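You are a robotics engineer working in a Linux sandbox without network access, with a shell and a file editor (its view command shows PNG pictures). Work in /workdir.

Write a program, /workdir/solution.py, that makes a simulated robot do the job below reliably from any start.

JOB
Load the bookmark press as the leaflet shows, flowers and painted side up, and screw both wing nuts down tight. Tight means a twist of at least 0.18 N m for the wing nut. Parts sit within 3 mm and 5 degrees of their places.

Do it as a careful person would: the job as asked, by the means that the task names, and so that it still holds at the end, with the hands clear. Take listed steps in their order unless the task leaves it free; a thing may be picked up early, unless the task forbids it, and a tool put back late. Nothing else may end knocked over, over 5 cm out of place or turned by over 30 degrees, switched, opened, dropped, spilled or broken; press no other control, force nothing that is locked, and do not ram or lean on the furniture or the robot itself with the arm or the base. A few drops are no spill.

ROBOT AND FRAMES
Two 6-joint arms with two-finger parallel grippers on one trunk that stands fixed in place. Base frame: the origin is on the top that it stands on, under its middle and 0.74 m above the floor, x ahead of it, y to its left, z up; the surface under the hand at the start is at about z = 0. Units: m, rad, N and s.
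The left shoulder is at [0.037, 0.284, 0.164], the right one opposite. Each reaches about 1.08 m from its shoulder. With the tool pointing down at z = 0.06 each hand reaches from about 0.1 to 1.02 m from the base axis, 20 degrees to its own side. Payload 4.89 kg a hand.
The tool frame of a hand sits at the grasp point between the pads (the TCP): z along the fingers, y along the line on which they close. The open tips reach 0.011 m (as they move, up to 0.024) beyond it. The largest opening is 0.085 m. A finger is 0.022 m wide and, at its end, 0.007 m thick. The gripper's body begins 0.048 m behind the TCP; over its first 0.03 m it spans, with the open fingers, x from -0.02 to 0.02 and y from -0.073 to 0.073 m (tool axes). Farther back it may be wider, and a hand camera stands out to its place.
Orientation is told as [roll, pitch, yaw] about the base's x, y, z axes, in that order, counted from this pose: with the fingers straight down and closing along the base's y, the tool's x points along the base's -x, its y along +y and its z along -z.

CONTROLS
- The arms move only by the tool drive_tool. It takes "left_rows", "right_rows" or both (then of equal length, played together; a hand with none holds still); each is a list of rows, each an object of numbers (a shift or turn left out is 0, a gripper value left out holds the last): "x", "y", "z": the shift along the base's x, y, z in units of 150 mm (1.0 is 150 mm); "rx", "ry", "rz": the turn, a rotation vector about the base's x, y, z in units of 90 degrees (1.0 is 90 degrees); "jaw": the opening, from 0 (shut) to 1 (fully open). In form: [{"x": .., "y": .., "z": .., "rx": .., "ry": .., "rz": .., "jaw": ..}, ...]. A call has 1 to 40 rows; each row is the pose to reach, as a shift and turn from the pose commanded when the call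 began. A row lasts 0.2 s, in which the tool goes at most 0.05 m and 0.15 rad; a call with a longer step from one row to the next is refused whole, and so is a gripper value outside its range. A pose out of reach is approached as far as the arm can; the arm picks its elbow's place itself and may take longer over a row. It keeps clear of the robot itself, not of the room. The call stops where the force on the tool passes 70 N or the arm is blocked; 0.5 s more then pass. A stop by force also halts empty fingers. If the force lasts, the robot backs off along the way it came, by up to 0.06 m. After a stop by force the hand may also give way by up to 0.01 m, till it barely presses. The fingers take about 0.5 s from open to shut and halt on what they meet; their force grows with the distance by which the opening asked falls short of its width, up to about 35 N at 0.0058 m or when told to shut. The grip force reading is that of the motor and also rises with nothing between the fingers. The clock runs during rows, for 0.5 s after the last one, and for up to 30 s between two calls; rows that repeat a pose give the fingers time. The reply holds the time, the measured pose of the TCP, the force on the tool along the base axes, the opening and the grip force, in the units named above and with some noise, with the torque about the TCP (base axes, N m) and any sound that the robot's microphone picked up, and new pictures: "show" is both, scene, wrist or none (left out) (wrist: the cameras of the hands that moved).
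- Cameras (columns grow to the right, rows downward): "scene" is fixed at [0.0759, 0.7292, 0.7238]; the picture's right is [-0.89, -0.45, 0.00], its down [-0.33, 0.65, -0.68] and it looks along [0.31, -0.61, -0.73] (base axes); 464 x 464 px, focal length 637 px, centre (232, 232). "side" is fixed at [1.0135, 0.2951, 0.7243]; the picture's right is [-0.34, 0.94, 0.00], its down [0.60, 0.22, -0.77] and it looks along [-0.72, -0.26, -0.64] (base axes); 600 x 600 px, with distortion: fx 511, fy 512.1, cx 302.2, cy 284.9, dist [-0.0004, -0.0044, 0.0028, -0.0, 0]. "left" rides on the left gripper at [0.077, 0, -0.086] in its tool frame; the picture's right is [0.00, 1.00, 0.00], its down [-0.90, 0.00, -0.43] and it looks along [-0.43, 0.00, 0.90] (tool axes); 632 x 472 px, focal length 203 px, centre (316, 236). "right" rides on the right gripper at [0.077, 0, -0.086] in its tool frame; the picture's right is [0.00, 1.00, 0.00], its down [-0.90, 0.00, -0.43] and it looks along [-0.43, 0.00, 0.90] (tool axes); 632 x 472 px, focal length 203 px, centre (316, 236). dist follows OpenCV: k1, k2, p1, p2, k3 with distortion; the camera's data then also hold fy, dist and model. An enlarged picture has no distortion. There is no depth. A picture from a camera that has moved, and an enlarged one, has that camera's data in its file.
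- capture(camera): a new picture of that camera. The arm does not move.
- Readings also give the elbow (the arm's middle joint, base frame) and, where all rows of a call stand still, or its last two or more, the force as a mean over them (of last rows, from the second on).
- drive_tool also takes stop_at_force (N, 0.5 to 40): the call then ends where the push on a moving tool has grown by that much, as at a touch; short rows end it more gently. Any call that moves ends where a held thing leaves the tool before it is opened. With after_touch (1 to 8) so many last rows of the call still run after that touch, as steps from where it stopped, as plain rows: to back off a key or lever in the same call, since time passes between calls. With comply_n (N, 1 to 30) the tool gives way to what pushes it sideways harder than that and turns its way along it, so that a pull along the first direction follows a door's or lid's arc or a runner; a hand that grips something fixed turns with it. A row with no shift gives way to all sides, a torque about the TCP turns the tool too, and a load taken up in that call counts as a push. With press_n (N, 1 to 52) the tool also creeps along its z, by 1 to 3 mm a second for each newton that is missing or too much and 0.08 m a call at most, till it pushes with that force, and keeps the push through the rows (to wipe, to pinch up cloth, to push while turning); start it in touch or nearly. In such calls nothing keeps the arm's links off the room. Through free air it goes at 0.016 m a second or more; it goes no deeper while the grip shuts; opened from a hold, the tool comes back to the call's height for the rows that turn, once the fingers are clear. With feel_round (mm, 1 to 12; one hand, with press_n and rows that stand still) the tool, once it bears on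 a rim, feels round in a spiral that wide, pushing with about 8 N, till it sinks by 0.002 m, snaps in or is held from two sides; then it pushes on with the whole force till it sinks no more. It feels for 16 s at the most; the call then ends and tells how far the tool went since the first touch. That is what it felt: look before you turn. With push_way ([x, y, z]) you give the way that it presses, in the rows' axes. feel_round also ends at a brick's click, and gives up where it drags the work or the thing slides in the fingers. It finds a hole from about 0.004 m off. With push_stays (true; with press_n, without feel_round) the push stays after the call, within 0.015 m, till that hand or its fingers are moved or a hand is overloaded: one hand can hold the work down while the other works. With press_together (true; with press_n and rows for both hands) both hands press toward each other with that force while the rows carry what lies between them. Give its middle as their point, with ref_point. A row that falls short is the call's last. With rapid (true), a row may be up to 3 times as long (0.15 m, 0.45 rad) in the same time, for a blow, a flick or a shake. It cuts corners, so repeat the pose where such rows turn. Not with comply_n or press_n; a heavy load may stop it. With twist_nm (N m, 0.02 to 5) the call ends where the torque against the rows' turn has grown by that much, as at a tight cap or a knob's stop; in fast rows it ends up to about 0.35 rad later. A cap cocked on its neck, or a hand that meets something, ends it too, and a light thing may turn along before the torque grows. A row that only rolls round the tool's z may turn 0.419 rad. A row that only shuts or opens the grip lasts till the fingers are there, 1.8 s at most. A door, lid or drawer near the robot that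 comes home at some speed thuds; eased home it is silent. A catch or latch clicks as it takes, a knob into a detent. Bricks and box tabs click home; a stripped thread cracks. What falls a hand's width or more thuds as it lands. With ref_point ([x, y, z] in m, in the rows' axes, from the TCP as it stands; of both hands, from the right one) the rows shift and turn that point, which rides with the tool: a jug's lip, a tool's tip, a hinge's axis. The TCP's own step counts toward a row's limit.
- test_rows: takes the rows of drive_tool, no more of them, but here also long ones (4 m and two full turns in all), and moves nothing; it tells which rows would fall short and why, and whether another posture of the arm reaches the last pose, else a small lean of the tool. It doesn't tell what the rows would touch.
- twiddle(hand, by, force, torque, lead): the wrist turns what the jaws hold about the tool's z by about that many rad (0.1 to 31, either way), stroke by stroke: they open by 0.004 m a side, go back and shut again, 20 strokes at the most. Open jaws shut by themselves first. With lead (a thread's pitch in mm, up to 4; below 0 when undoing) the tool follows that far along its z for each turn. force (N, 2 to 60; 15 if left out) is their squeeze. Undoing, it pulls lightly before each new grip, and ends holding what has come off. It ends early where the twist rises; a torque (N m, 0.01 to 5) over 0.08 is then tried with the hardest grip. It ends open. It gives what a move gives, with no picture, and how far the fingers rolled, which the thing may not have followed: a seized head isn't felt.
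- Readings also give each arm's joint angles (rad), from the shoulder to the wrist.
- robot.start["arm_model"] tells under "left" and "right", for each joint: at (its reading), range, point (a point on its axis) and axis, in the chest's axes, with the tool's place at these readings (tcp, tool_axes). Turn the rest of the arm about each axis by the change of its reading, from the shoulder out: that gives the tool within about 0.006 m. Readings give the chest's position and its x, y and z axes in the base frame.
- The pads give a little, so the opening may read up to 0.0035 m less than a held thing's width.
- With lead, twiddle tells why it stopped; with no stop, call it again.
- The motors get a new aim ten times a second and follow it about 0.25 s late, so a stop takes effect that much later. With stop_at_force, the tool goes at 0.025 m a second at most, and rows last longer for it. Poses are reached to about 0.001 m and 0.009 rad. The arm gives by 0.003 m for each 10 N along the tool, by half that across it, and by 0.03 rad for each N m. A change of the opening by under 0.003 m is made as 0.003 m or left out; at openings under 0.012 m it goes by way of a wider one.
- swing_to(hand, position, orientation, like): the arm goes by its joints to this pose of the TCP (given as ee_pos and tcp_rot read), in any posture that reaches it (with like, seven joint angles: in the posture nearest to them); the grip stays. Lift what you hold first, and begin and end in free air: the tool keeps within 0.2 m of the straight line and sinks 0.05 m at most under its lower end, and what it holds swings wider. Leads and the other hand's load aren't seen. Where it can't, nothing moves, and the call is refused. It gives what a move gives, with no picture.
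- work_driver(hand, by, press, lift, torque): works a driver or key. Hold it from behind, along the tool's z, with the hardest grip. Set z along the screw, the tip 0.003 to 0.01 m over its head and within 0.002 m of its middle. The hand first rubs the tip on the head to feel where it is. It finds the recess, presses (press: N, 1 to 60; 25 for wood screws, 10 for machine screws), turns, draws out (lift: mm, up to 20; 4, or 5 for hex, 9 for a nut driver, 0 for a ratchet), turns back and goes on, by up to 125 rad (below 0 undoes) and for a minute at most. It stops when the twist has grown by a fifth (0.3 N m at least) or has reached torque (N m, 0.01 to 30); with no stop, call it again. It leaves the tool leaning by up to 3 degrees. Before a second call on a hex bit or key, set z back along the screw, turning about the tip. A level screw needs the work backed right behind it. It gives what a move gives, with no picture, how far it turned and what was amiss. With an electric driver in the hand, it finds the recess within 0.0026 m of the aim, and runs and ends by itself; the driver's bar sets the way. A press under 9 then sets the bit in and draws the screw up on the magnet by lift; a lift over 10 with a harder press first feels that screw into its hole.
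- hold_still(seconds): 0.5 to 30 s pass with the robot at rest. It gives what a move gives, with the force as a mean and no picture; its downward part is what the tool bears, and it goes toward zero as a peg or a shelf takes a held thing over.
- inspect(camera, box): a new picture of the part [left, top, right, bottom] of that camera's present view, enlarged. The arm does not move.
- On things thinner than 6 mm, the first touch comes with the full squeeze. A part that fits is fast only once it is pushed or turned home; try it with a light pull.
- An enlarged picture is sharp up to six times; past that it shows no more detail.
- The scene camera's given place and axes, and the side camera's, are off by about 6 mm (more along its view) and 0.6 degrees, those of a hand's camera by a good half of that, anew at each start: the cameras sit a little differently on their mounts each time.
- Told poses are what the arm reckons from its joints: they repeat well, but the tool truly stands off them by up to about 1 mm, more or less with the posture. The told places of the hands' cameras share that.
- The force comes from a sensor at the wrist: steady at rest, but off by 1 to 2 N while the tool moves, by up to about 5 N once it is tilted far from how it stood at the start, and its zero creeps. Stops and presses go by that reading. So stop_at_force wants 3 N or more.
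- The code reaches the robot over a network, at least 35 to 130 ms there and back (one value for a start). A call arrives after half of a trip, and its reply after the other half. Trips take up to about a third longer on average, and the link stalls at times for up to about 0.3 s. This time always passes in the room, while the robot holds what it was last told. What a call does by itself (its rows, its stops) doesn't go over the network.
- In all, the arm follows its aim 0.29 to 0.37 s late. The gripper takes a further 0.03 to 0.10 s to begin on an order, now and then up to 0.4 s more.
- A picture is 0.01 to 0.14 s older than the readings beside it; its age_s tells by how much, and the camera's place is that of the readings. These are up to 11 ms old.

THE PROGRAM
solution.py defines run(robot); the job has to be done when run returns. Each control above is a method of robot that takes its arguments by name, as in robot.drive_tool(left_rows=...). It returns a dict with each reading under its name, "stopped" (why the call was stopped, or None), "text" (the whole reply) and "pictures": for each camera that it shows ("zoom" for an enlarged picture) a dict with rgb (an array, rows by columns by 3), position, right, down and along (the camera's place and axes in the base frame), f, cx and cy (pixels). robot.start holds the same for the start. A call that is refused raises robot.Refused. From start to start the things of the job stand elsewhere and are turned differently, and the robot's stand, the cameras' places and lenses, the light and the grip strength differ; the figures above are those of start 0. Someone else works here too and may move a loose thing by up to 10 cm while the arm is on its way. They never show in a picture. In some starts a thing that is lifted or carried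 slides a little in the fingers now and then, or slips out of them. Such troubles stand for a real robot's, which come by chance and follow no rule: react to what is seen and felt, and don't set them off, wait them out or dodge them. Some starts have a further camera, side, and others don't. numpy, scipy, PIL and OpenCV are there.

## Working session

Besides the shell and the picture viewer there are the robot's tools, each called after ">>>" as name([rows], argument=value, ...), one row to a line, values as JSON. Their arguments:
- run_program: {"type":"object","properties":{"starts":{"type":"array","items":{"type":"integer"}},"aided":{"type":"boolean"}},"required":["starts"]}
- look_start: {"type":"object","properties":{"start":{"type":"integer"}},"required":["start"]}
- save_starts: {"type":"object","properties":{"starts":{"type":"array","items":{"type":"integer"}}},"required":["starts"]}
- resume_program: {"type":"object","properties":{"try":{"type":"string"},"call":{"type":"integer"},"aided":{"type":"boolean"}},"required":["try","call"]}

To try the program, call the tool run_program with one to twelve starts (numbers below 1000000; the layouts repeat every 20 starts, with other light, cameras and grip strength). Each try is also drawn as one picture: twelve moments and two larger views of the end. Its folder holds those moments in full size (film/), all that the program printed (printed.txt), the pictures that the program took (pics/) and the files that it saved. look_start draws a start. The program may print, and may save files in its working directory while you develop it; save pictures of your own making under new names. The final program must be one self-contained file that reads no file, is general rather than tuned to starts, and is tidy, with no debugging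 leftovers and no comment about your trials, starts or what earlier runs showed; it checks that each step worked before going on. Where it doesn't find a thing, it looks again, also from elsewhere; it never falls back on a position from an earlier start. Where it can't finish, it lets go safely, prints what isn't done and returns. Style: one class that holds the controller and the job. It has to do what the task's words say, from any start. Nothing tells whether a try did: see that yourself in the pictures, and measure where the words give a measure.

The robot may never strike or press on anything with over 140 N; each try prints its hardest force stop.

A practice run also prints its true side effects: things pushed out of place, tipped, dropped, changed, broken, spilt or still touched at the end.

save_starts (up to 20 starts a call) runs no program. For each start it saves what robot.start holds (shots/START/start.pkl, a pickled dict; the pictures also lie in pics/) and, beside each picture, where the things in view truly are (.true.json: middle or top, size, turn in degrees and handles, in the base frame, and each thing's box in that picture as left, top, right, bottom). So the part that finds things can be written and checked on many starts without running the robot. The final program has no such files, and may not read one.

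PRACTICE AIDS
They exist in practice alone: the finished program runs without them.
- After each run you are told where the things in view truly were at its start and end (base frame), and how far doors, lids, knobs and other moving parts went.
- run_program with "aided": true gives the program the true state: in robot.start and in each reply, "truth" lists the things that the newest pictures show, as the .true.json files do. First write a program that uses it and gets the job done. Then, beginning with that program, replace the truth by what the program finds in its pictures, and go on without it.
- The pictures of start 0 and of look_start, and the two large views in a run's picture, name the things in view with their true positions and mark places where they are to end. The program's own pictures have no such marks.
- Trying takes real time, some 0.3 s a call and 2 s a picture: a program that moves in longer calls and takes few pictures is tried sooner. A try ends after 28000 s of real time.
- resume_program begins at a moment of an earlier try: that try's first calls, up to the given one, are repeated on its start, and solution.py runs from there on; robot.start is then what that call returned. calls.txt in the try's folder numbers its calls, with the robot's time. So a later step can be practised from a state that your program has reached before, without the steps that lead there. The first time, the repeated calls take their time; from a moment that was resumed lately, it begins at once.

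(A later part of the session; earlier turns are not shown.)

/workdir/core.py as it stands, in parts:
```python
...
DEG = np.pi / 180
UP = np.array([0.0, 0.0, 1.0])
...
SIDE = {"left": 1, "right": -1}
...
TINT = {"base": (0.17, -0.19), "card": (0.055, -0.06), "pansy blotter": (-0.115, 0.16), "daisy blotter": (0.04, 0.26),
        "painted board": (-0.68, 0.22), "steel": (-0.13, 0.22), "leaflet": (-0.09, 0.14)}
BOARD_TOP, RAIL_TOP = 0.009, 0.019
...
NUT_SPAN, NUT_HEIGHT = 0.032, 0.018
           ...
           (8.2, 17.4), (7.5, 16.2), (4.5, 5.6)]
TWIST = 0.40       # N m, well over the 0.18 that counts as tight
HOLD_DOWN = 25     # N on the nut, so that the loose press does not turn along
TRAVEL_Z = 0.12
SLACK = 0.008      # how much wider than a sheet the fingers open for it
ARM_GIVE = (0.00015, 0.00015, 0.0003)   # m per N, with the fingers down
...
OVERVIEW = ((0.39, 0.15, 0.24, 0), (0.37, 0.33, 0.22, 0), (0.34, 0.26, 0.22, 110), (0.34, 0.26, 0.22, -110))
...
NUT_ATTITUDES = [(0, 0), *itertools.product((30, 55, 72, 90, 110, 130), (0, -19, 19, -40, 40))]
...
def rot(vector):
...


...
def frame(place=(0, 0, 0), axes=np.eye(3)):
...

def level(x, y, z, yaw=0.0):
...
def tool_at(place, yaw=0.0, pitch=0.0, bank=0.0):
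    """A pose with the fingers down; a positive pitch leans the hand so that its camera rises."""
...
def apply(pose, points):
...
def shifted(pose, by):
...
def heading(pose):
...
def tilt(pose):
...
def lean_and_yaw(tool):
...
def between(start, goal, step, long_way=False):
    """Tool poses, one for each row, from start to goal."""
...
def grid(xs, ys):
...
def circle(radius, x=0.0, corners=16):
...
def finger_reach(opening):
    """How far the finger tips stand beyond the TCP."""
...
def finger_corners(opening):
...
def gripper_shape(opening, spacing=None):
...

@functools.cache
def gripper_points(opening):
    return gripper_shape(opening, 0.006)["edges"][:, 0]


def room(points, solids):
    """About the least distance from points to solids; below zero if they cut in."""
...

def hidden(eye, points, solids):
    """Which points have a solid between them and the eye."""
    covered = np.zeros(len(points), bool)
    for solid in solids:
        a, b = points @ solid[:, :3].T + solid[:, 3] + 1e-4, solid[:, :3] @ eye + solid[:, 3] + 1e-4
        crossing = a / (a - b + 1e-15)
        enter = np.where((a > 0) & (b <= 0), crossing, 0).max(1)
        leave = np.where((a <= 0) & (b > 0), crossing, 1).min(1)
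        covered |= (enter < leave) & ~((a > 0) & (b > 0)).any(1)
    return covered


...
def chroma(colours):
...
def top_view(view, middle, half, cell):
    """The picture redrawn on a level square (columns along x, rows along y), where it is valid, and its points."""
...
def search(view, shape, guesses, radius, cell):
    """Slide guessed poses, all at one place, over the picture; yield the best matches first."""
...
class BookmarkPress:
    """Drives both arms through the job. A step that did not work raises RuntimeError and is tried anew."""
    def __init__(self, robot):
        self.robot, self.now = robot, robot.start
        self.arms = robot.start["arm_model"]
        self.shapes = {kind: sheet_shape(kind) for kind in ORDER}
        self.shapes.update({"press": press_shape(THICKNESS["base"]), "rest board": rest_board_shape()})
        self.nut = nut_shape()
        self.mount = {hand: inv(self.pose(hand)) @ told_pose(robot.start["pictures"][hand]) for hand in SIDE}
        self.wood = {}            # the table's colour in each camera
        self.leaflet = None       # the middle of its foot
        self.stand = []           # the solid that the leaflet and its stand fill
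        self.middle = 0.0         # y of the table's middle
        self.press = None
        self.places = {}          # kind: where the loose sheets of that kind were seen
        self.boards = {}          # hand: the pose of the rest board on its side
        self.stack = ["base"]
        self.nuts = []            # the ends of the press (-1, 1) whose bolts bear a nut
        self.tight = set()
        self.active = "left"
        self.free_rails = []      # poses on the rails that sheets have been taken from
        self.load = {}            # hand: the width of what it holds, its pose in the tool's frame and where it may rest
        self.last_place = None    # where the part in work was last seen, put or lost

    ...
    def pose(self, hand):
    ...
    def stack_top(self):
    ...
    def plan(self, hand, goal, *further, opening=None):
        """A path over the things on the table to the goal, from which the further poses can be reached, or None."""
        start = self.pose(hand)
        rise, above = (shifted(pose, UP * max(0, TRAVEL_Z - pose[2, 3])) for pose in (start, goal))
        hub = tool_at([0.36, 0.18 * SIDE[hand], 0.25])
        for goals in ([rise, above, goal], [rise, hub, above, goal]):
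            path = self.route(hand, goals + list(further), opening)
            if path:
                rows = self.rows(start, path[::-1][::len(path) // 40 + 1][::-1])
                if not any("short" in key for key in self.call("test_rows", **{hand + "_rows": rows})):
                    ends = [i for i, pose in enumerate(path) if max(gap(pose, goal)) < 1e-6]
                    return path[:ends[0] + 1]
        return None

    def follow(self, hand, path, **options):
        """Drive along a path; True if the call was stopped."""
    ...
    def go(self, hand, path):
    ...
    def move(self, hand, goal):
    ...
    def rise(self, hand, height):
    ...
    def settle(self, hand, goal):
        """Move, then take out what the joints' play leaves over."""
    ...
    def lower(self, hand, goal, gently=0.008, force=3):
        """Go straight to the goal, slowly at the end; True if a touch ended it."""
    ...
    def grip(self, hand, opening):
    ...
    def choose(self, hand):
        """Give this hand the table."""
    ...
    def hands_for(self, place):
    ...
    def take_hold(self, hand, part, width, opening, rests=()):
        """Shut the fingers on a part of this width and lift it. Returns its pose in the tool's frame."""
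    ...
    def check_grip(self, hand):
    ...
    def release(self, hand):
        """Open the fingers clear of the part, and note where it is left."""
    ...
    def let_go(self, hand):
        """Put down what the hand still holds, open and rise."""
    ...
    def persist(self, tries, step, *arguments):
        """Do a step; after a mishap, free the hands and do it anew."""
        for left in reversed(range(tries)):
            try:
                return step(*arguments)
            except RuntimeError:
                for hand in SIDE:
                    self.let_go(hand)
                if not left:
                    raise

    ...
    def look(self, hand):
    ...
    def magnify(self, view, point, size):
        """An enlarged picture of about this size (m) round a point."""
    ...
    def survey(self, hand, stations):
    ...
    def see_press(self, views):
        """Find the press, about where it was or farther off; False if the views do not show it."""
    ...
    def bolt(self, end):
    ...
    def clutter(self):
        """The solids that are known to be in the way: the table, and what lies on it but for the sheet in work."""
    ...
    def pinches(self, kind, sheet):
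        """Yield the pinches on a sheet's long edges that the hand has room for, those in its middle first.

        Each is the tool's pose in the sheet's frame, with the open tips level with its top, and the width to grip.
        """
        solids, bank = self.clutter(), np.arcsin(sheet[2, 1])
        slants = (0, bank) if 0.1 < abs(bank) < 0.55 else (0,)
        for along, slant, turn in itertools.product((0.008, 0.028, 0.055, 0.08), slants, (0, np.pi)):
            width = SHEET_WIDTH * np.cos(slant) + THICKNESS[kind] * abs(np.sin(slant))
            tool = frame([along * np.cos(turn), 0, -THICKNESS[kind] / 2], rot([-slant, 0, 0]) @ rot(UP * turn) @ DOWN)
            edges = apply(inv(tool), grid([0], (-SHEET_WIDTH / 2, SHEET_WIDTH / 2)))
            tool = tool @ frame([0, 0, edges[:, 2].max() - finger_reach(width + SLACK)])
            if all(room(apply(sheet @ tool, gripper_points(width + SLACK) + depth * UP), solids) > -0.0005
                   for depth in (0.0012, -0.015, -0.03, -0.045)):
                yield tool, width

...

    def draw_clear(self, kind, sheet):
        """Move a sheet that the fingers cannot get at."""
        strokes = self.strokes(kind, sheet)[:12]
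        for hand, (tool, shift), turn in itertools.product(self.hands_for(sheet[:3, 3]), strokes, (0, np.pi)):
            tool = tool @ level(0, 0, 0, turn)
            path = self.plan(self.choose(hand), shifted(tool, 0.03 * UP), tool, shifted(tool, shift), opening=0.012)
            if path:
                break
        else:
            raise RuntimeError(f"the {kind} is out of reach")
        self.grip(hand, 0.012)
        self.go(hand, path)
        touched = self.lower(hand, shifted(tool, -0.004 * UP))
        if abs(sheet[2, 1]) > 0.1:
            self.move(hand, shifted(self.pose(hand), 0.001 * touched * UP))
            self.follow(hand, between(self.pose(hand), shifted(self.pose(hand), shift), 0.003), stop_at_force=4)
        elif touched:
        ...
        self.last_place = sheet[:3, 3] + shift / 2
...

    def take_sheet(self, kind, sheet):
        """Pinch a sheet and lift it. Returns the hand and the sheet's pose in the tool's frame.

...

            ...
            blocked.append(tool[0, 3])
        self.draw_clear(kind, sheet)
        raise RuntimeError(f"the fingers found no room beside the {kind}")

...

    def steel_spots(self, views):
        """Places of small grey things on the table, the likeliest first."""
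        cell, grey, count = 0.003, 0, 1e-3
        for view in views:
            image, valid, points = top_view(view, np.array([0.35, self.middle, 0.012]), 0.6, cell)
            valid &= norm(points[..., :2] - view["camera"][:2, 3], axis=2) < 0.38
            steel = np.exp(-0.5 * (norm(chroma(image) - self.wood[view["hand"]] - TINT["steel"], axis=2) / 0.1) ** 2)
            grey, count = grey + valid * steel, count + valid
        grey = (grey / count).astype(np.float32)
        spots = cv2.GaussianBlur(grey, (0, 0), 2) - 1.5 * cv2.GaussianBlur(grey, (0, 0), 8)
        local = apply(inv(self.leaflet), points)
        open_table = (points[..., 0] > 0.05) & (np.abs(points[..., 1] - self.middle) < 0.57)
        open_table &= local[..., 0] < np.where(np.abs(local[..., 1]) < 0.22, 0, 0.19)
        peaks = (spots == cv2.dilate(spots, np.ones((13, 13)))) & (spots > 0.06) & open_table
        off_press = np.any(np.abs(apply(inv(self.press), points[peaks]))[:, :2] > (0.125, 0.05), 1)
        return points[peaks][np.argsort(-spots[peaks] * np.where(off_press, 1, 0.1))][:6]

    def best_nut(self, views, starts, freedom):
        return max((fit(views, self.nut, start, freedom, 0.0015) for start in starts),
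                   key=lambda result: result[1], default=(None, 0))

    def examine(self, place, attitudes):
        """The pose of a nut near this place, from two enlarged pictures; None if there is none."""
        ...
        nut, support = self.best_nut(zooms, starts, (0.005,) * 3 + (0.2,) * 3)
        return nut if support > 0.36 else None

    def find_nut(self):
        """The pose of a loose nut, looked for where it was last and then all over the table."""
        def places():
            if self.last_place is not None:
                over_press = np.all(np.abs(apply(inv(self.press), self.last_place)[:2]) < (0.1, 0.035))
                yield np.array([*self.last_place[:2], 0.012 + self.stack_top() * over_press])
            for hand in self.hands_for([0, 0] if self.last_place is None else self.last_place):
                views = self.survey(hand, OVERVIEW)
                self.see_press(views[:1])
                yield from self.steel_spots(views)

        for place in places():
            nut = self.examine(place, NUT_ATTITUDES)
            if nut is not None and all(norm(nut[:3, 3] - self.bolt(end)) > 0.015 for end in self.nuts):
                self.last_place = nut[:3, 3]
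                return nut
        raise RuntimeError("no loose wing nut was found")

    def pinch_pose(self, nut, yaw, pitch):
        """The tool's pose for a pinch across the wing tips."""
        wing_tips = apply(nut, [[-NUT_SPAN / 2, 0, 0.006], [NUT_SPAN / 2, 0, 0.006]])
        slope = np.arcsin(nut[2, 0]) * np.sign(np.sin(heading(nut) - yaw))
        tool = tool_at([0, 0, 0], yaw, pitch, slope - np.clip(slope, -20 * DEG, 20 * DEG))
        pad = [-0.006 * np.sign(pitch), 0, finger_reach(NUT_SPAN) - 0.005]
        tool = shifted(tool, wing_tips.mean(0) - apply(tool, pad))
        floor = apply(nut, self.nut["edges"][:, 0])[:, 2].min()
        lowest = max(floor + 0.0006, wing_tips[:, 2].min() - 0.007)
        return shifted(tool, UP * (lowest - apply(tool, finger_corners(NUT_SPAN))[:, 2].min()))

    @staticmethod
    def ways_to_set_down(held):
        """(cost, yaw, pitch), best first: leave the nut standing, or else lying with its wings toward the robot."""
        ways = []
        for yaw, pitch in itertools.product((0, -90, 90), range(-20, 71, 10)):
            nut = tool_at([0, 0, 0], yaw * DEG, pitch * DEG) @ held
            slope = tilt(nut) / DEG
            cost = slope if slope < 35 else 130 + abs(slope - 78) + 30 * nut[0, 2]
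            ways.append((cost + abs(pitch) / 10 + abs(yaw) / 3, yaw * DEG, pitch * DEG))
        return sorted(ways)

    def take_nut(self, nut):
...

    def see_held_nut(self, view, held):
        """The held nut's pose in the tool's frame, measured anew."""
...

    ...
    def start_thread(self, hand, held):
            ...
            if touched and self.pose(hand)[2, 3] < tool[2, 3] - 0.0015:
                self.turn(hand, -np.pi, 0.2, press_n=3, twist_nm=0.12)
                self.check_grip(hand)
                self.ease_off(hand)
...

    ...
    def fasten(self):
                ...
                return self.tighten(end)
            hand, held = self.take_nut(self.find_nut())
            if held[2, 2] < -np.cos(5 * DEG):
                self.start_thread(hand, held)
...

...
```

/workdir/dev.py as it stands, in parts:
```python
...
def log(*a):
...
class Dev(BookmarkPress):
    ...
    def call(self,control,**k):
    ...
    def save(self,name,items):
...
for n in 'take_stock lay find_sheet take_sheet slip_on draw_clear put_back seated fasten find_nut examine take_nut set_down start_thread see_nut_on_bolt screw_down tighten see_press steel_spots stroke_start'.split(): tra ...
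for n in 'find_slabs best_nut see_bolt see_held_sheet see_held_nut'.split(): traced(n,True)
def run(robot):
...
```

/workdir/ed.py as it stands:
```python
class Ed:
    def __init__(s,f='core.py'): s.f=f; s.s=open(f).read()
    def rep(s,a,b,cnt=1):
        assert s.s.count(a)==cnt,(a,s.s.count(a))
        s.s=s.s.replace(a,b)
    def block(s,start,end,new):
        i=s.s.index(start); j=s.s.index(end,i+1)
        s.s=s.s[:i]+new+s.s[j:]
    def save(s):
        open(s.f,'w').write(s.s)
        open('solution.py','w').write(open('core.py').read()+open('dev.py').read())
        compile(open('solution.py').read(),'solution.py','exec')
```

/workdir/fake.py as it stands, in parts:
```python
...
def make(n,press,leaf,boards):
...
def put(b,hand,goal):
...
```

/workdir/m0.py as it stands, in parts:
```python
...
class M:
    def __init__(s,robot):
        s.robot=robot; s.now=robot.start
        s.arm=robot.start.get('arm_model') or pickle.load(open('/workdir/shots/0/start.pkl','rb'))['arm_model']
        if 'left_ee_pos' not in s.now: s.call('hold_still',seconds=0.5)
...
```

```bash
cd /workdir && cat > /tmp/e2.py <<'EOF'
from ed import Ed
e=Ed()
e.rep("TWIST = 0.40 ","TWIST = 0.34 ")
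e.rep("SLACK = 0.008      # how much wider than a sheet the fingers open for it","SLACK = 0.008      # how much wider than a part the fingers open for it")
e.rep('''def hidden(eye, points, solids):''','''def lift_over(points, solids):
    """How far points have to rise to be above solids that stand on the table."""
    roofs = [solid[solid[:, 2] > -0.01] for solid in solids]
    return max((-(points @ roof[:, :3].T + roof[:, 3]) / np.maximum(roof[:, 2], 1e-6)).min(1).max() for roof in roofs)


def hidden(eye, points, solids):''')
e.rep('''@functools.cache
def gripper_points(opening):
    return gripper_shape(opening, 0.006)["edges"][:, 0]
''','''@functools.cache
def gripper_points(opening):
    """Points on the gripper's edges and on the ends of its fingers."""
    ends = grid(np.linspace(-0.012, 0.012, 7), np.outer((-1, 1), opening / 2 + np.array([0, 0.0045, 0.009])).ravel())
    return np.r_[gripper_shape(opening, 0.006)["edges"][:, 0] - 0.001 * UP, ends + finger_reach(opening) * UP]
''')
e.rep("for depth in (0.0012, -0.015, -0.03, -0.045)):","for depth in (0.002, -0.015, -0.03, -0.045)):")
# margin from the robot's body
e.rep('''                rows = self.rows(start, path[::-1][::len(path) // 40 + 1][::-1])
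''','''                margin = [shifted(pose, inward) for pose in (goal, above)]
                rows = self.rows(start, path[::-1][::len(path) // 38 + 1][::-1] + margin)
''')
e.rep('''        hub = tool_at([0.36, 0.18 * SIDE[hand], 0.25])
''','''        hub = tool_at([0.36, 0.18 * SIDE[hand], 0.25])
        inward = (self.arms[hand]["point"][0] - goal[:3, 3]) * [1, 1, 0]
        inward *= 0.006 / norm(inward)
''')
e.rep('''                for hand in SIDE:
                    self.let_go(hand)
                if not left:''','''                for hand in SIDE:
                    with contextlib.suppress(RuntimeError):
                        self.let_go(hand)
                if not left:''')
e.rep('''        self.last_place = None    # where''','''        self.misses = 0           # how many pinches on the nut in work have failed in a row
        self.last_place = None    # where''')
# draw_clear for any part
e.block('''    def draw_clear(self, kind, sheet):''','''    def take_sheet(''','''    def draw_clear(self, place, strokes, by_face=False):
        """Move a part that the fingers cannot get at, with the first of the strokes that a hand can make."""
        for hand, (tool, shift), turn in itertools.product(self.hands_for(place), strokes[:12], (0, np.pi)):
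            tool = tool @ level(0, 0, 0, turn)
            path = self.plan(self.choose(hand), shifted(tool, 0.03 * UP), tool, shifted(tool, shift), opening=0.012)
            if path:
                break
        else:
            raise RuntimeError("the part is out of reach")
        self.grip(hand, 0.012)
        self.go(hand, path)
        touched = self.lower(hand, shifted(tool, -0.004 * UP))
        if not by_face:
            self.move(hand, shifted(self.pose(hand), 0.001 * touched * UP))
            self.follow(hand, between(self.pose(hand), shifted(self.pose(hand), shift), 0.003), stop_at_force=4)
        elif touched:
            stroke = [self.pose(hand)] * 4 + between(self.pose(hand), shifted(self.pose(hand), shift), 0.003)
            self.call("drive_tool", **{hand + "_rows": self.rows(stroke[0], stroke)}, press_n=4)
        self.last_place = place + shift / 2
        self.rise(hand, TRAVEL_Z)

''')
e.rep("        self.draw_clear(kind, sheet)\n","        self.draw_clear(sheet[:3, 3], self.strokes(kind, sheet), by_face=abs(sheet[2, 1]) <= 0.1)\n")
e.block('''    def steel_spots(self, views):''','''    def best_nut(''','''    def steel_spots(self, views):
        """Places of small grey things on the table and on the press, the likeliest first."""
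        found = []
        for on_press in (False, True):
            middle, grey, count = np.array([0.35, self.middle, 0.01 + on_press * self.stack_top()]), 0, 1e-3
            for view in views:
                image, valid, points = top_view(view, middle, 0.6, 0.003)
                valid &= norm(points[..., :2] - view["camera"][:2, 3], axis=2) < 0.38
                tints = chroma(image) - self.wood[view["hand"]]
                grey, count = grey + valid * np.exp(-0.5 * (norm(tints - TINT["steel"], axis=2) / 0.1) ** 2), count + valid
            grey = (grey / count).astype(np.float32)
            spots = cv2.GaussianBlur(grey, (0, 0), 2) - 1.5 * cv2.GaussianBlur(grey, (0, 0), 8)
            peaks = (spots == cv2.dilate(spots, np.ones((13, 13)))) & (spots > 0.04)
            for place, strength in zip(points[peaks], spots[peaks]):
                ahead, aside = apply(inv(self.leaflet), place)[:2]
                off_press = np.max(np.abs(apply(inv(self.press), place))[:2] - (0.1, 0.035))
                on_table = place[0] > 0.05 and abs(place[1] - self.middle) < 0.57 and ahead < 0.19 * (abs(aside) > 0.22)
                if on_table and (off_press < 0) == on_press:
                    found.append((strength * (1 if off_press > 0.015 else 0.3), place))
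        return [place for _, place in sorted(found, key=lambda spot: -spot[0])[:16]]

''')
e.rep("return nut if support > 0.36 else None","return nut if support > 0.4 else None")
e.block('''    def find_nut(self):''','''    def see_held_nut(''','''    def find_nut(self):
        """The pose of a nut that is not yet on its way down a bolt, looked for where it was last and then all over."""
        def places():
            if self.last_place is not None:
                yield self.last_place * [1, 1, 0] + UP * (0.008 + lift_over(self.last_place[None] * [1, 1, 0], self.clutter()))
            views = [view for hand in self.hands_for([0, 0]) for view in self.survey(hand, OVERVIEW)]
            self.see_press(views[::len(OVERVIEW)])
            yield from self.steel_spots(views)

        for place in places():
            nut = self.examine(place, NUT_ATTITUDES)
            if nut is None or any(norm(nut[:3, 3] - self.bolt(end)) < 0.015 for end in self.nuts):
                continue
            if abs(room(apply(nut, self.nut["edges"][:, 0]), self.clutter())) < 0.0035:
                self.last_place = nut[:3, 3]
                return nut
        raise RuntimeError("no loose wing nut was found")

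    @staticmethod
    def ways_to_set_down(held):
        """(cost, yaw, pitch), best first: leave the nut standing, or else lying on its boss where it is easily had."""
        pitches = np.arange(-20, 71, 3)
        slopes = np.arccos(held[0, 2] * np.sin(pitches * DEG) - held[2, 2] * np.cos(pitches * DEG)) / DEG
        return sorted((abs(pitch) / 10 + (slope + abs(yaw) / 3 if slope < 37 else 140 + 2 * abs(slope - 94) - abs(yaw) / 3),
                       yaw * DEG, pitch * DEG) for pitch, slope in zip(pitches, slopes) for yaw in (0, -90, 90))

    def nut_pinches(self, nut):
        """(cost, tool's pose) of the pinches across the wing tips that the hand has room for, the best first."""
        solids, opening, pinches = self.clutter(), NUT_SPAN + SLACK, []
        tips = apply(nut, [[[x * NUT_SPAN / 2, y * 0.001, 0.006] for y in (-1, 1)] for x in (-1, 1)])
        for side, skew, pitch in itertools.product((-1, 1), (0, -10, 10), (0, -10, -20, 20, 35, 50)):
            roll, choices = -side * np.arcsin(nut[2, 0]), []
            axes = tool_at([0, 0, 0], heading(nut) + (90 * side + skew) * DEG, pitch * DEG, roll - np.clip(roll, -0.35, 0.35))
            for offset in (0, -0.002, 0.002, -0.004, 0.004, -0.006, 0.006):
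                tool = shifted(axes, tips.mean((0, 1)) - apply(axes, [offset, 0, finger_reach(opening) - 0.004]))
                points = apply(tool, gripper_points(opening))
                tool = shifted(tool, UP * max(lift_over(points, solids), -np.ptp(tips[..., 2].mean(1)) / 2))
                x, _, z = apply(inv(tool), tips).T
                overlap = np.minimum(0.009 - np.abs(x), finger_reach(opening) - z).max(0).min()
                choices.append((overlap - abs(offset) / 10, tool))
            overlap, tool = max(choices, key=lambda choice: choice[0])
            held = inv(tool) @ nut
            effort = -100 if held[2, 2] < -np.cos(5 * DEG) else self.ways_to_set_down(held)[0][0]
            risk = 3 * abs(skew) + abs(pitch) / 3 + 100 * np.exp(-max(overlap, 0) / 0.0012)
            pinches += [(effort + risk * (1 + 2 * self.misses), tool)] * int(overlap > 0.0005)
        return sorted(pinches, key=lambda pinch: pinch[0])

    def nudges(self, nut):
        """(tool's pose, shift) of the free strokes that would push a nut into the open, the shortest first."""
        solids, body, strokes = self.clutter(), apply(nut, self.nut["edges"][:, 0]), []
        ring = np.c_[circle(0.03, corners=32), np.zeros(32)] + [*nut[:2, 3], body[:, 2].min()]
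        for far, angle in itertools.product((0.02, 0.035, 0.05, 0.08, 0.12), np.arange(0, 360, 15) * DEG):
            way = rot(UP * angle)[:, 0]
            behind = np.max((nut[:3, 3] - body) @ way) + 0.02
            tool = tool_at(nut[:3, 3] - behind * way, angle + np.pi / 2)
            sweep = np.vstack([apply(tool, gripper_points(0.012)) + t * way for t in np.linspace(0, far + 0.005, 6)])
            tool = shifted(tool, UP * (lift_over(sweep, solids) + 0.005))
            reaches = body[:, 2].min() < tool[2, 3] - finger_reach(0.012) < body[:, 2].max() + 0.002
            free = room(np.vstack([body + t * way for t in np.linspace(0.005, far, 8)]), solids) > -0.002
            if reaches and free and nut[0, 3] + far * way[0] > min(0.2, nut[0, 3]):
                crowded = lift_over(ring + far * way, solids) > 0.002
                strokes.append((far + 0.2 * crowded, tool, (far + 0.005) * way))
        return [stroke[1:] for stroke in sorted(strokes, key=lambda stroke: stroke[0])]

    def take_nut(self, nut):
        """Pinch a nut and lift it. Returns the hand and the nut's pose in the tool's frame."""
        pinches, opening = self.nut_pinches(nut) if self.misses < 3 else [], NUT_SPAN + SLACK
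        good = [pinch for pinch in pinches if pinch[0] < pinches[0][0] + 60]
        for hand, (_, pinch) in itertools.chain(*(itertools.product(self.hands_for(nut[:3, 3]), group)
                                                  for group in (good, pinches[len(good):]))):
            path = self.plan(self.choose(hand), shifted(pinch, 0.04 * UP), pinch, opening=opening)
            if path:
                break
        else:
            self.misses = 0
            self.draw_clear(nut[:3, 3], self.nudges(nut))
            raise RuntimeError("the fingers found no hold on the wing nut")
        self.grip(hand, opening)
        self.go(hand, path)
        zoom = self.magnify(self.look(hand), nut[:3, 3], 0.05)
        starts = [nut, *itertools.islice(search(zoom, self.nut, [nut], 0.005, 0.0005), 2)]
        seen, support = self.best_nut([zoom], starts, (0.0007,) * 3 + (0.03,) * 3)
        if support < 0.36:
            self.last_place = None
            raise RuntimeError("the wing nut is no longer where it was")
        pinch = shifted(pinch, (seen - nut)[:3, 3])
        self.misses += 1
        self.settle(hand, shifted(pinch, 0.016 * UP))
        self.lower(hand, shifted(pinch, -0.002 * UP))
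        if self.pose(hand)[2, 3] > pinch[2, 3] + 0.0035:
            raise RuntimeError("the fingers met something beside the wing nut")
        held = self.take_hold(hand, seen, NUT_SPAN, 0.02)
        self.misses = 0
        return hand, self.see_held_nut(self.look(hand), held)

    def set_down(self, hand, held):
        """Put the held nut on the hand's rest board, standing if the hand can lean far enough."""
        points = np.r_[apply(held, self.nut["edges"][:, 0]), finger_corners(NUT_SPAN)]
        spots = apply(self.boards[hand], grid([-0.008], SIDE[hand] * np.array([0.084, 0.034])))
        for (_, yaw, pitch), spot in itertools.product(self.ways_to_set_down(held), spots):
            tool = tool_at([0, 0, 0], yaw, pitch)
            tool = shifted(tool, [*(spot - apply(tool, held[:3, 3]))[:2], BOARD_TOP - apply(tool, points)[:, 2].min()])
            path = self.plan(hand, shifted(tool, 0.025 * UP), tool)
            if path:
                break
        else:
            raise RuntimeError("there is no room to set the wing nut down")
        self.go(hand, path)
        self.lower(hand, shifted(tool, -0.012 * UP), 0.017)
        self.check_grip(hand)
        self.release(hand)
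        self.rise(hand, TRAVEL_Z)

''')
e.rep('''                self.turn(hand, -np.pi, 0.2, press_n=3, twist_nm=0.12)
''','''                axis = (self.pose(hand)[:3, :3] @ held[:3, 3]).tolist()
                self.turn(hand, -np.pi, 0.2, press_n=3, twist_nm=0.12, ref_point=axis)
''')
e.rep('''            hand, held = self.take_nut(self.find_nut())
            if held''','''            nut = self.find_nut()
            perched = [end for end in (-1, 1) if norm((nut[:3, 3] - self.bolt(end))[:2]) < 0.003 and tilt(nut) < 8 * DEG]
            if perched:
                self.nuts += perched
                self.last_place = None
                continue
            hand, held = self.take_nut(nut)
            if held''')
e.save()
e=Ed('dev.py')
e.rep("for n in 'find_slabs best_nut","""def _np(self,nut):
    r=BookmarkPress.nut_pinches(self,nut); log('  '*self.depth,'pinches',len(r),[(round(c),round(tilt(inv(t)@nut)/DEG)) for c,t in r[:4]],'roll',round(np.arcsin(nut[2,0])/DEG)); return r
Dev.nut_pinches=_np
for n in 'find_slabs best_nut""")
e.save()
EOF
python3 /tmp/e2.py && cat > /tmp/t.py <<'EOF'
import sys,time; sys.path.insert(0,'/workdir')
from fake import *
def N(x,y,z,h,t,r=0): return frame(np.array([x,y,z])/1000,rot(UP*h*DEG)@rot([t*DEG,0,0])@rot([0,0,r*DEG]))
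C=((3,(0.352,0.046,-46),(0.51,0.073),((0.303,0.335,0),(0.325,-0.233,15)),N(366.5,-304.9,14.3,-86.6,118)),
   (3,(0.352,0.046,-46),(0.51,0.073),((0.303,0.335,0),(0.325,-0.233,15)),N(366.5,-304.9,14.3,0,118)),
   (3,(0.352,0.046,-46),(0.51,0.073),((0.303,0.335,0),(0.325,-0.233,15)),N(366.5,-304.9,14.3,180,118)),
   (3,(0.352,0.046,-46),(0.51,0.073),((0.303,0.335,0),(0.325,-0.233,15)),N(366.5,-304.9,18,180,0)),
   (3,(0.352,0.046,-46),(0.51,0.073),((0.303,0.335,0),(0.325,-0.233,15)),N(163,-168,15.8,-58,90,19)),
   (11,(0.328,0,37),(0.507,0),((0.299,0.278,-2),(0.328,-0.276,11)),N(235,-362,15.8,137,90,19)),
   (9,(0.27,-0.07,-2),(0.457,-0.05),((0.294,0.238,2),(0.305,-0.335,0)),N(386,-480.8,6.8,-143.6,90)),
   (9,(0.27,-0.07,-2),(0.457,-0.05),((0.294,0.238,2),(0.305,-0.335,0)),N(386,-472,6.8,-90,90)),
   (5,(0.29,0.061,-21),(0.518,0.01),((0.3246,0.3129,9.2),(0.3356,-0.2457,4.3)),N(218.5,-127.5,10,9,55.8)))
for n,pr,lf,bo,nut in C:
    b=make(n,pr,lf,bo); put(b,'right',tool_at([.35,-.33,.17],55*DEG)); put(b,'left',tool_at([.38,.33,.45]))
    t=time.time(); P=b.nut_pinches(nut); print(n,len(P),round(time.time()-t,2),'room',round(room(apply(nut,b.nut['edges'][:,0]),b.clutter())*1000,1))
    for c,p in P[:5]:
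        held=inv(p)@nut; lean,yaw=lean_and_yaw(p)
        print('   ',round(c),'held',round(tilt(held)/DEG),np.round(held[:3,3]*1000,1),'yaw',round(yaw/DEG),'pitch',round(np.arcsin(p[2,0])/DEG),np.round(b.ways_to_set_down(held)[0],1),[b.plan(h,shifted(p,.04*UP),p,opening=.04) is not None for h in ('right','left')])
    t=time.time(); S=b.nudges(nut); print('   nudges',len(S),round(time.time()-t,2),[(np.round(s*1000)[:2],round(p[2,3]*1000-24)) for p,s in S[:3]])
EOF
python3 /tmp/t.py
```

```text
3 16 0.17 room -0.1
    81 held 82 [ 1.2 -0.  20.6] yaw 3 pitch -20 [35.   0.   1.2] [True, True]
    121 held 62 [-5.3 -0.  17.1] yaw 3 pitch 0 [114.5  -1.6   0.4] [True, True]
    126 held 62 [ 5.3  0.  17.1] yaw -177 pitch 0 [120.   -1.6  -0.3] [True, True]
    140 held 72 [-1.2 -0.  19.3] yaw 3 pitch -10 [113.3  -1.6   0.2] [True, True]
    150 held 62 [-5.2  0.9 17.1] yaw -7 pitch 0 [113.8  -1.6   0.4] [True, True]
   nudges 78 0.59 [(array([25.,  0.]), 24), (array([24.,  6.]), 24), (array([22., 12.]), 24)]
3 16 0.15 room -0.1
    94 held 82 [ 1.4  0.  21.1] yaw 90 pitch -20 [35.   0.   1.2] [True, True]
    128 held 62 [-5.3  0.  18.1] yaw 90 pitch 0 [114.5  -1.6   0.4] [True, True]
    134 held 62 [ 5.3  0.  18.1] yaw -90 pitch 0 [120.   -1.6  -0.3] [True, True]
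    151 held 72 [ 0.8  0.  19.6] yaw 90 pitch -10 [113.3  -1.6   0.2] [True, True]
    151 held 62 [-3.2  0.9 17.1] yaw 80 pitch 0 [113.8  -1.6   0.4] [True, True]
   nudges 72 0.52 [(array([25.,  0.]), 24), (array([24.,  6.]), 24), (array([22., 12.]), 24)]
3 16 0.14 room -0.1
    81 held 82 [ 1.2  0.  20.6] yaw -90 pitch -20 [35.   0.   1.2] [True, True]
    121 held 62 [-5.3  0.  17.1] yaw -90 pitch 0 [114.5  -1.6   0.4] [True, True]
    126 held 62 [ 5.3  0.  17.1] yaw 90 pitch 0 [120.   -1.6  -0.3] [True, True]
    140 held 72 [-1.2  0.  19.3] yaw -90 pitch -10 [113.3  -1.6   0.2] [True, True]
    150 held 62 [-5.2  0.9 17.1] yaw -100 pitch 0 [113.8  -1.6   0.4] [True, True]
   nudges 70 0.53 [(array([25.,  0.]), 24), (array([24.,  6.]), 24), (array([22., 12.]), 24)]
3 36 0.16 room 0.1
    -96 held 180 [ 0.   0.  24.4] yaw 90 pitch 0 [1.1 0.  0. ] [True, True]
    -96 held 180 [ 0.   0.  24.4] yaw -90 pitch 0 [1.1 0.  0. ] [True, True]
    -66 held 180 [-0.   0.  24.4] yaw -100 pitch 0 [1.1 0.  0. ] [True, True]
    -66 held 180 [ 0.  -0.  24.4] yaw 80 pitch 0 [1.1 0.  0. ] [True, True]
    -66 held 180 [ 0.   0.  24.4] yaw 100 pitch 0 [1.1 0.  0. ] [True, True]
   nudges 77 0.56 [(array([25.,  0.]), 24), (array([24.,  6.]), 24), (array([22., 12.]), 24)]
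3 22 0.16 room 0.0
    32 held 110 [-8.4  0.  18.2] yaw 32 pitch -20 [7.  0.  1.2] [False, True]
    36 held 100 [-2.4  0.  16.6] yaw 32 pitch -10 [17.   0.   1.2] [False, True]
    39 held 90 [-6.   0.  15.6] yaw 32 pitch 0 [27.   0.   1.2] [False, True]
    57 held 110 [-4.8  1.  16.9] yaw 22 pitch -20 [17.   0.   1.2] [False, True]
    59 held 100 [-6.4  1.  16. ] yaw 22 pitch -10 [21.1  0.   1.2] [False, True]
   nudges 53 0.55 [(array([25.,  0.]), 14), (array([24.,  6.]), 14), (array([22., 12.]), 14)]
11 16 0.16 room 0.0
    39 held 90 [-6.   0.  15.6] yaw -133 pitch 0 [27.   0.   1.2] [False, True]
    64 held 100 [-0.2  0.  17.6] yaw -133 pitch -10 [17.   0.   1.2] [True, True]
    71 held 90 [-5.9  1.  15.6] yaw -143 pitch 0 [29.3  0.   1.2] [False, True]
    71 held 90 [-5.9 -1.  15.6] yaw -123 pitch 0 [29.3  0.   1.2] [False, True]
    88 held 100 [-2.1  1.  17.9] yaw -143 pitch -10 [21.1  0.   1.2] [True, True]
   nudges 84 0.59 [(array([25.,  0.]), 14), (array([24.,  6.]), 14), (array([22., 12.]), 14)]
9 14 0.16 room -0.0
    70 held 110 [-1.4  1.  20.8] yaw -64 pitch -20 [17.   0.   1.2] [True, True]
    72 held 125 [-2.3 -0.  23.5] yaw 126 pitch 35 [37.   0.  -0.3] [False, True]
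    73 held 100 [-1.8  1.  19.4] yaw -64 pitch -10 [21.1  0.   1.2] [True, False]
    81 held 90 [-1.9  1.  18.4] yaw -64 pitch 0 [29.3  0.   1.2] [True, False]
    153 held 40 [-9.   0.  16.4] yaw -54 pitch 50 [114.6  -1.6   0.8] [False, False]
   nudges 51 0.56 [(array([-24.,  -6.]), 5), (array([-22., -13.]), 14), (array([-18., -18.]), 14)]
9 0 0.16 room -0.0
   nudges 30 0.57 [(array([ 18., -18.]), 14), (array([ 28., -28.]), 14), (array([ 35., -20.]), 14)]
5 31 0.16 room -0.5
    8 held 124 [-5.   0.  21.7] yaw 99 pitch 0 [6.3 0.  1. ] [True, True]
    14 held 134 [-0.1  0.  23.5] yaw 99 pitch -10 [4.8 0.  0.8] [True, True]
    21 held 104 [-5.8  0.  19.8] yaw 99 pitch 20 [12.8  0.   1.2] [True, True]
    23 held 144 [ 3.   0.  24.6] yaw 99 pitch -20 [4.9 0.  0.6] [True, True]
    36 held 144 [-3.   0.  24.6] yaw -81 pitch 20 [17.8  0.  -0.3] [True, True]
   nudges 40 0.56 [(array([20., 35.]), 14), (array([10., 39.]), 14), (array([ 0., 40.]), 14)]/workdir/core.py:1128: RuntimeWarning: invalid value encountered in arccos
  slopes = np.arccos(held[0, 2] * np.sin(pitches * DEG) - held[2, 2] * np.cos(pitches * DEG)) / DEG
```

```bash
cd /workdir && cat > /tmp/e3.py <<'EOF'
from ed import Ed
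e=Ed()
e.rep("slopes = np.arccos(held[0, 2] * np.sin(pitches * DEG) - held[2, 2] * np.cos(pitches * DEG)) / DEG",
      "slopes = np.arccos(np.clip(held[0, 2] * np.sin(pitches * DEG) - held[2, 2] * np.cos(pitches * DEG), -1, 1)) / DEG")
e.rep('''        self.misses = 0
        return hand, self.see_held_nut(self.look(hand), held)
''','''        self.misses = 0
        with contextlib.suppress(RuntimeError):
            held = self.see_held_nut(self.look(hand), held)
        return hand, held
''')
e.rep('''            reaches = body[:, 2].min() < tool[2, 3] - finger_reach(0.012) < body[:, 2].max() + 0.002
''','''            height = tool[2, 3] - finger_reach(0.012) - body[:, 2].min()
''')
e.rep("if reaches and free and nut","if 0 < height < 0.016 and free and nut")
e.rep("strokes.append((far + 0.2 * crowded,","strokes.append((far + 2 * height + 0.2 * crowded,")
e.save()
EOF
python3 /tmp/e3.py; cat > nl.py <<'EOF'
import sys,re
# nut-phase digest
for run in sys.argv[1:]:
    on=False; print('==',run)
    for l in open(f'runs/{run}/log.txt'):
        s=l.strip()
        if ' fasten' in s: on=True
        if not on: continue
        m=re.match(r'([\d.]+) (take_nut|set_down|start_thread|tighten|draw_clear|put_back) ?(.*)',s)
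        if m: print(m.group(1).split('.')[0],m.group(2),m.group(3)[:52],end=' ' if m.group(2)=='take_nut' else '\n')
        elif s.startswith('pinches'): print(s[8:40].split(')')[0]+')',s[s.index('roll'):],end=' | ')
        elif s.startswith('!!!') or s.startswith('DROP'): print(s[:100])
EOF
```

```text
(no output)
```

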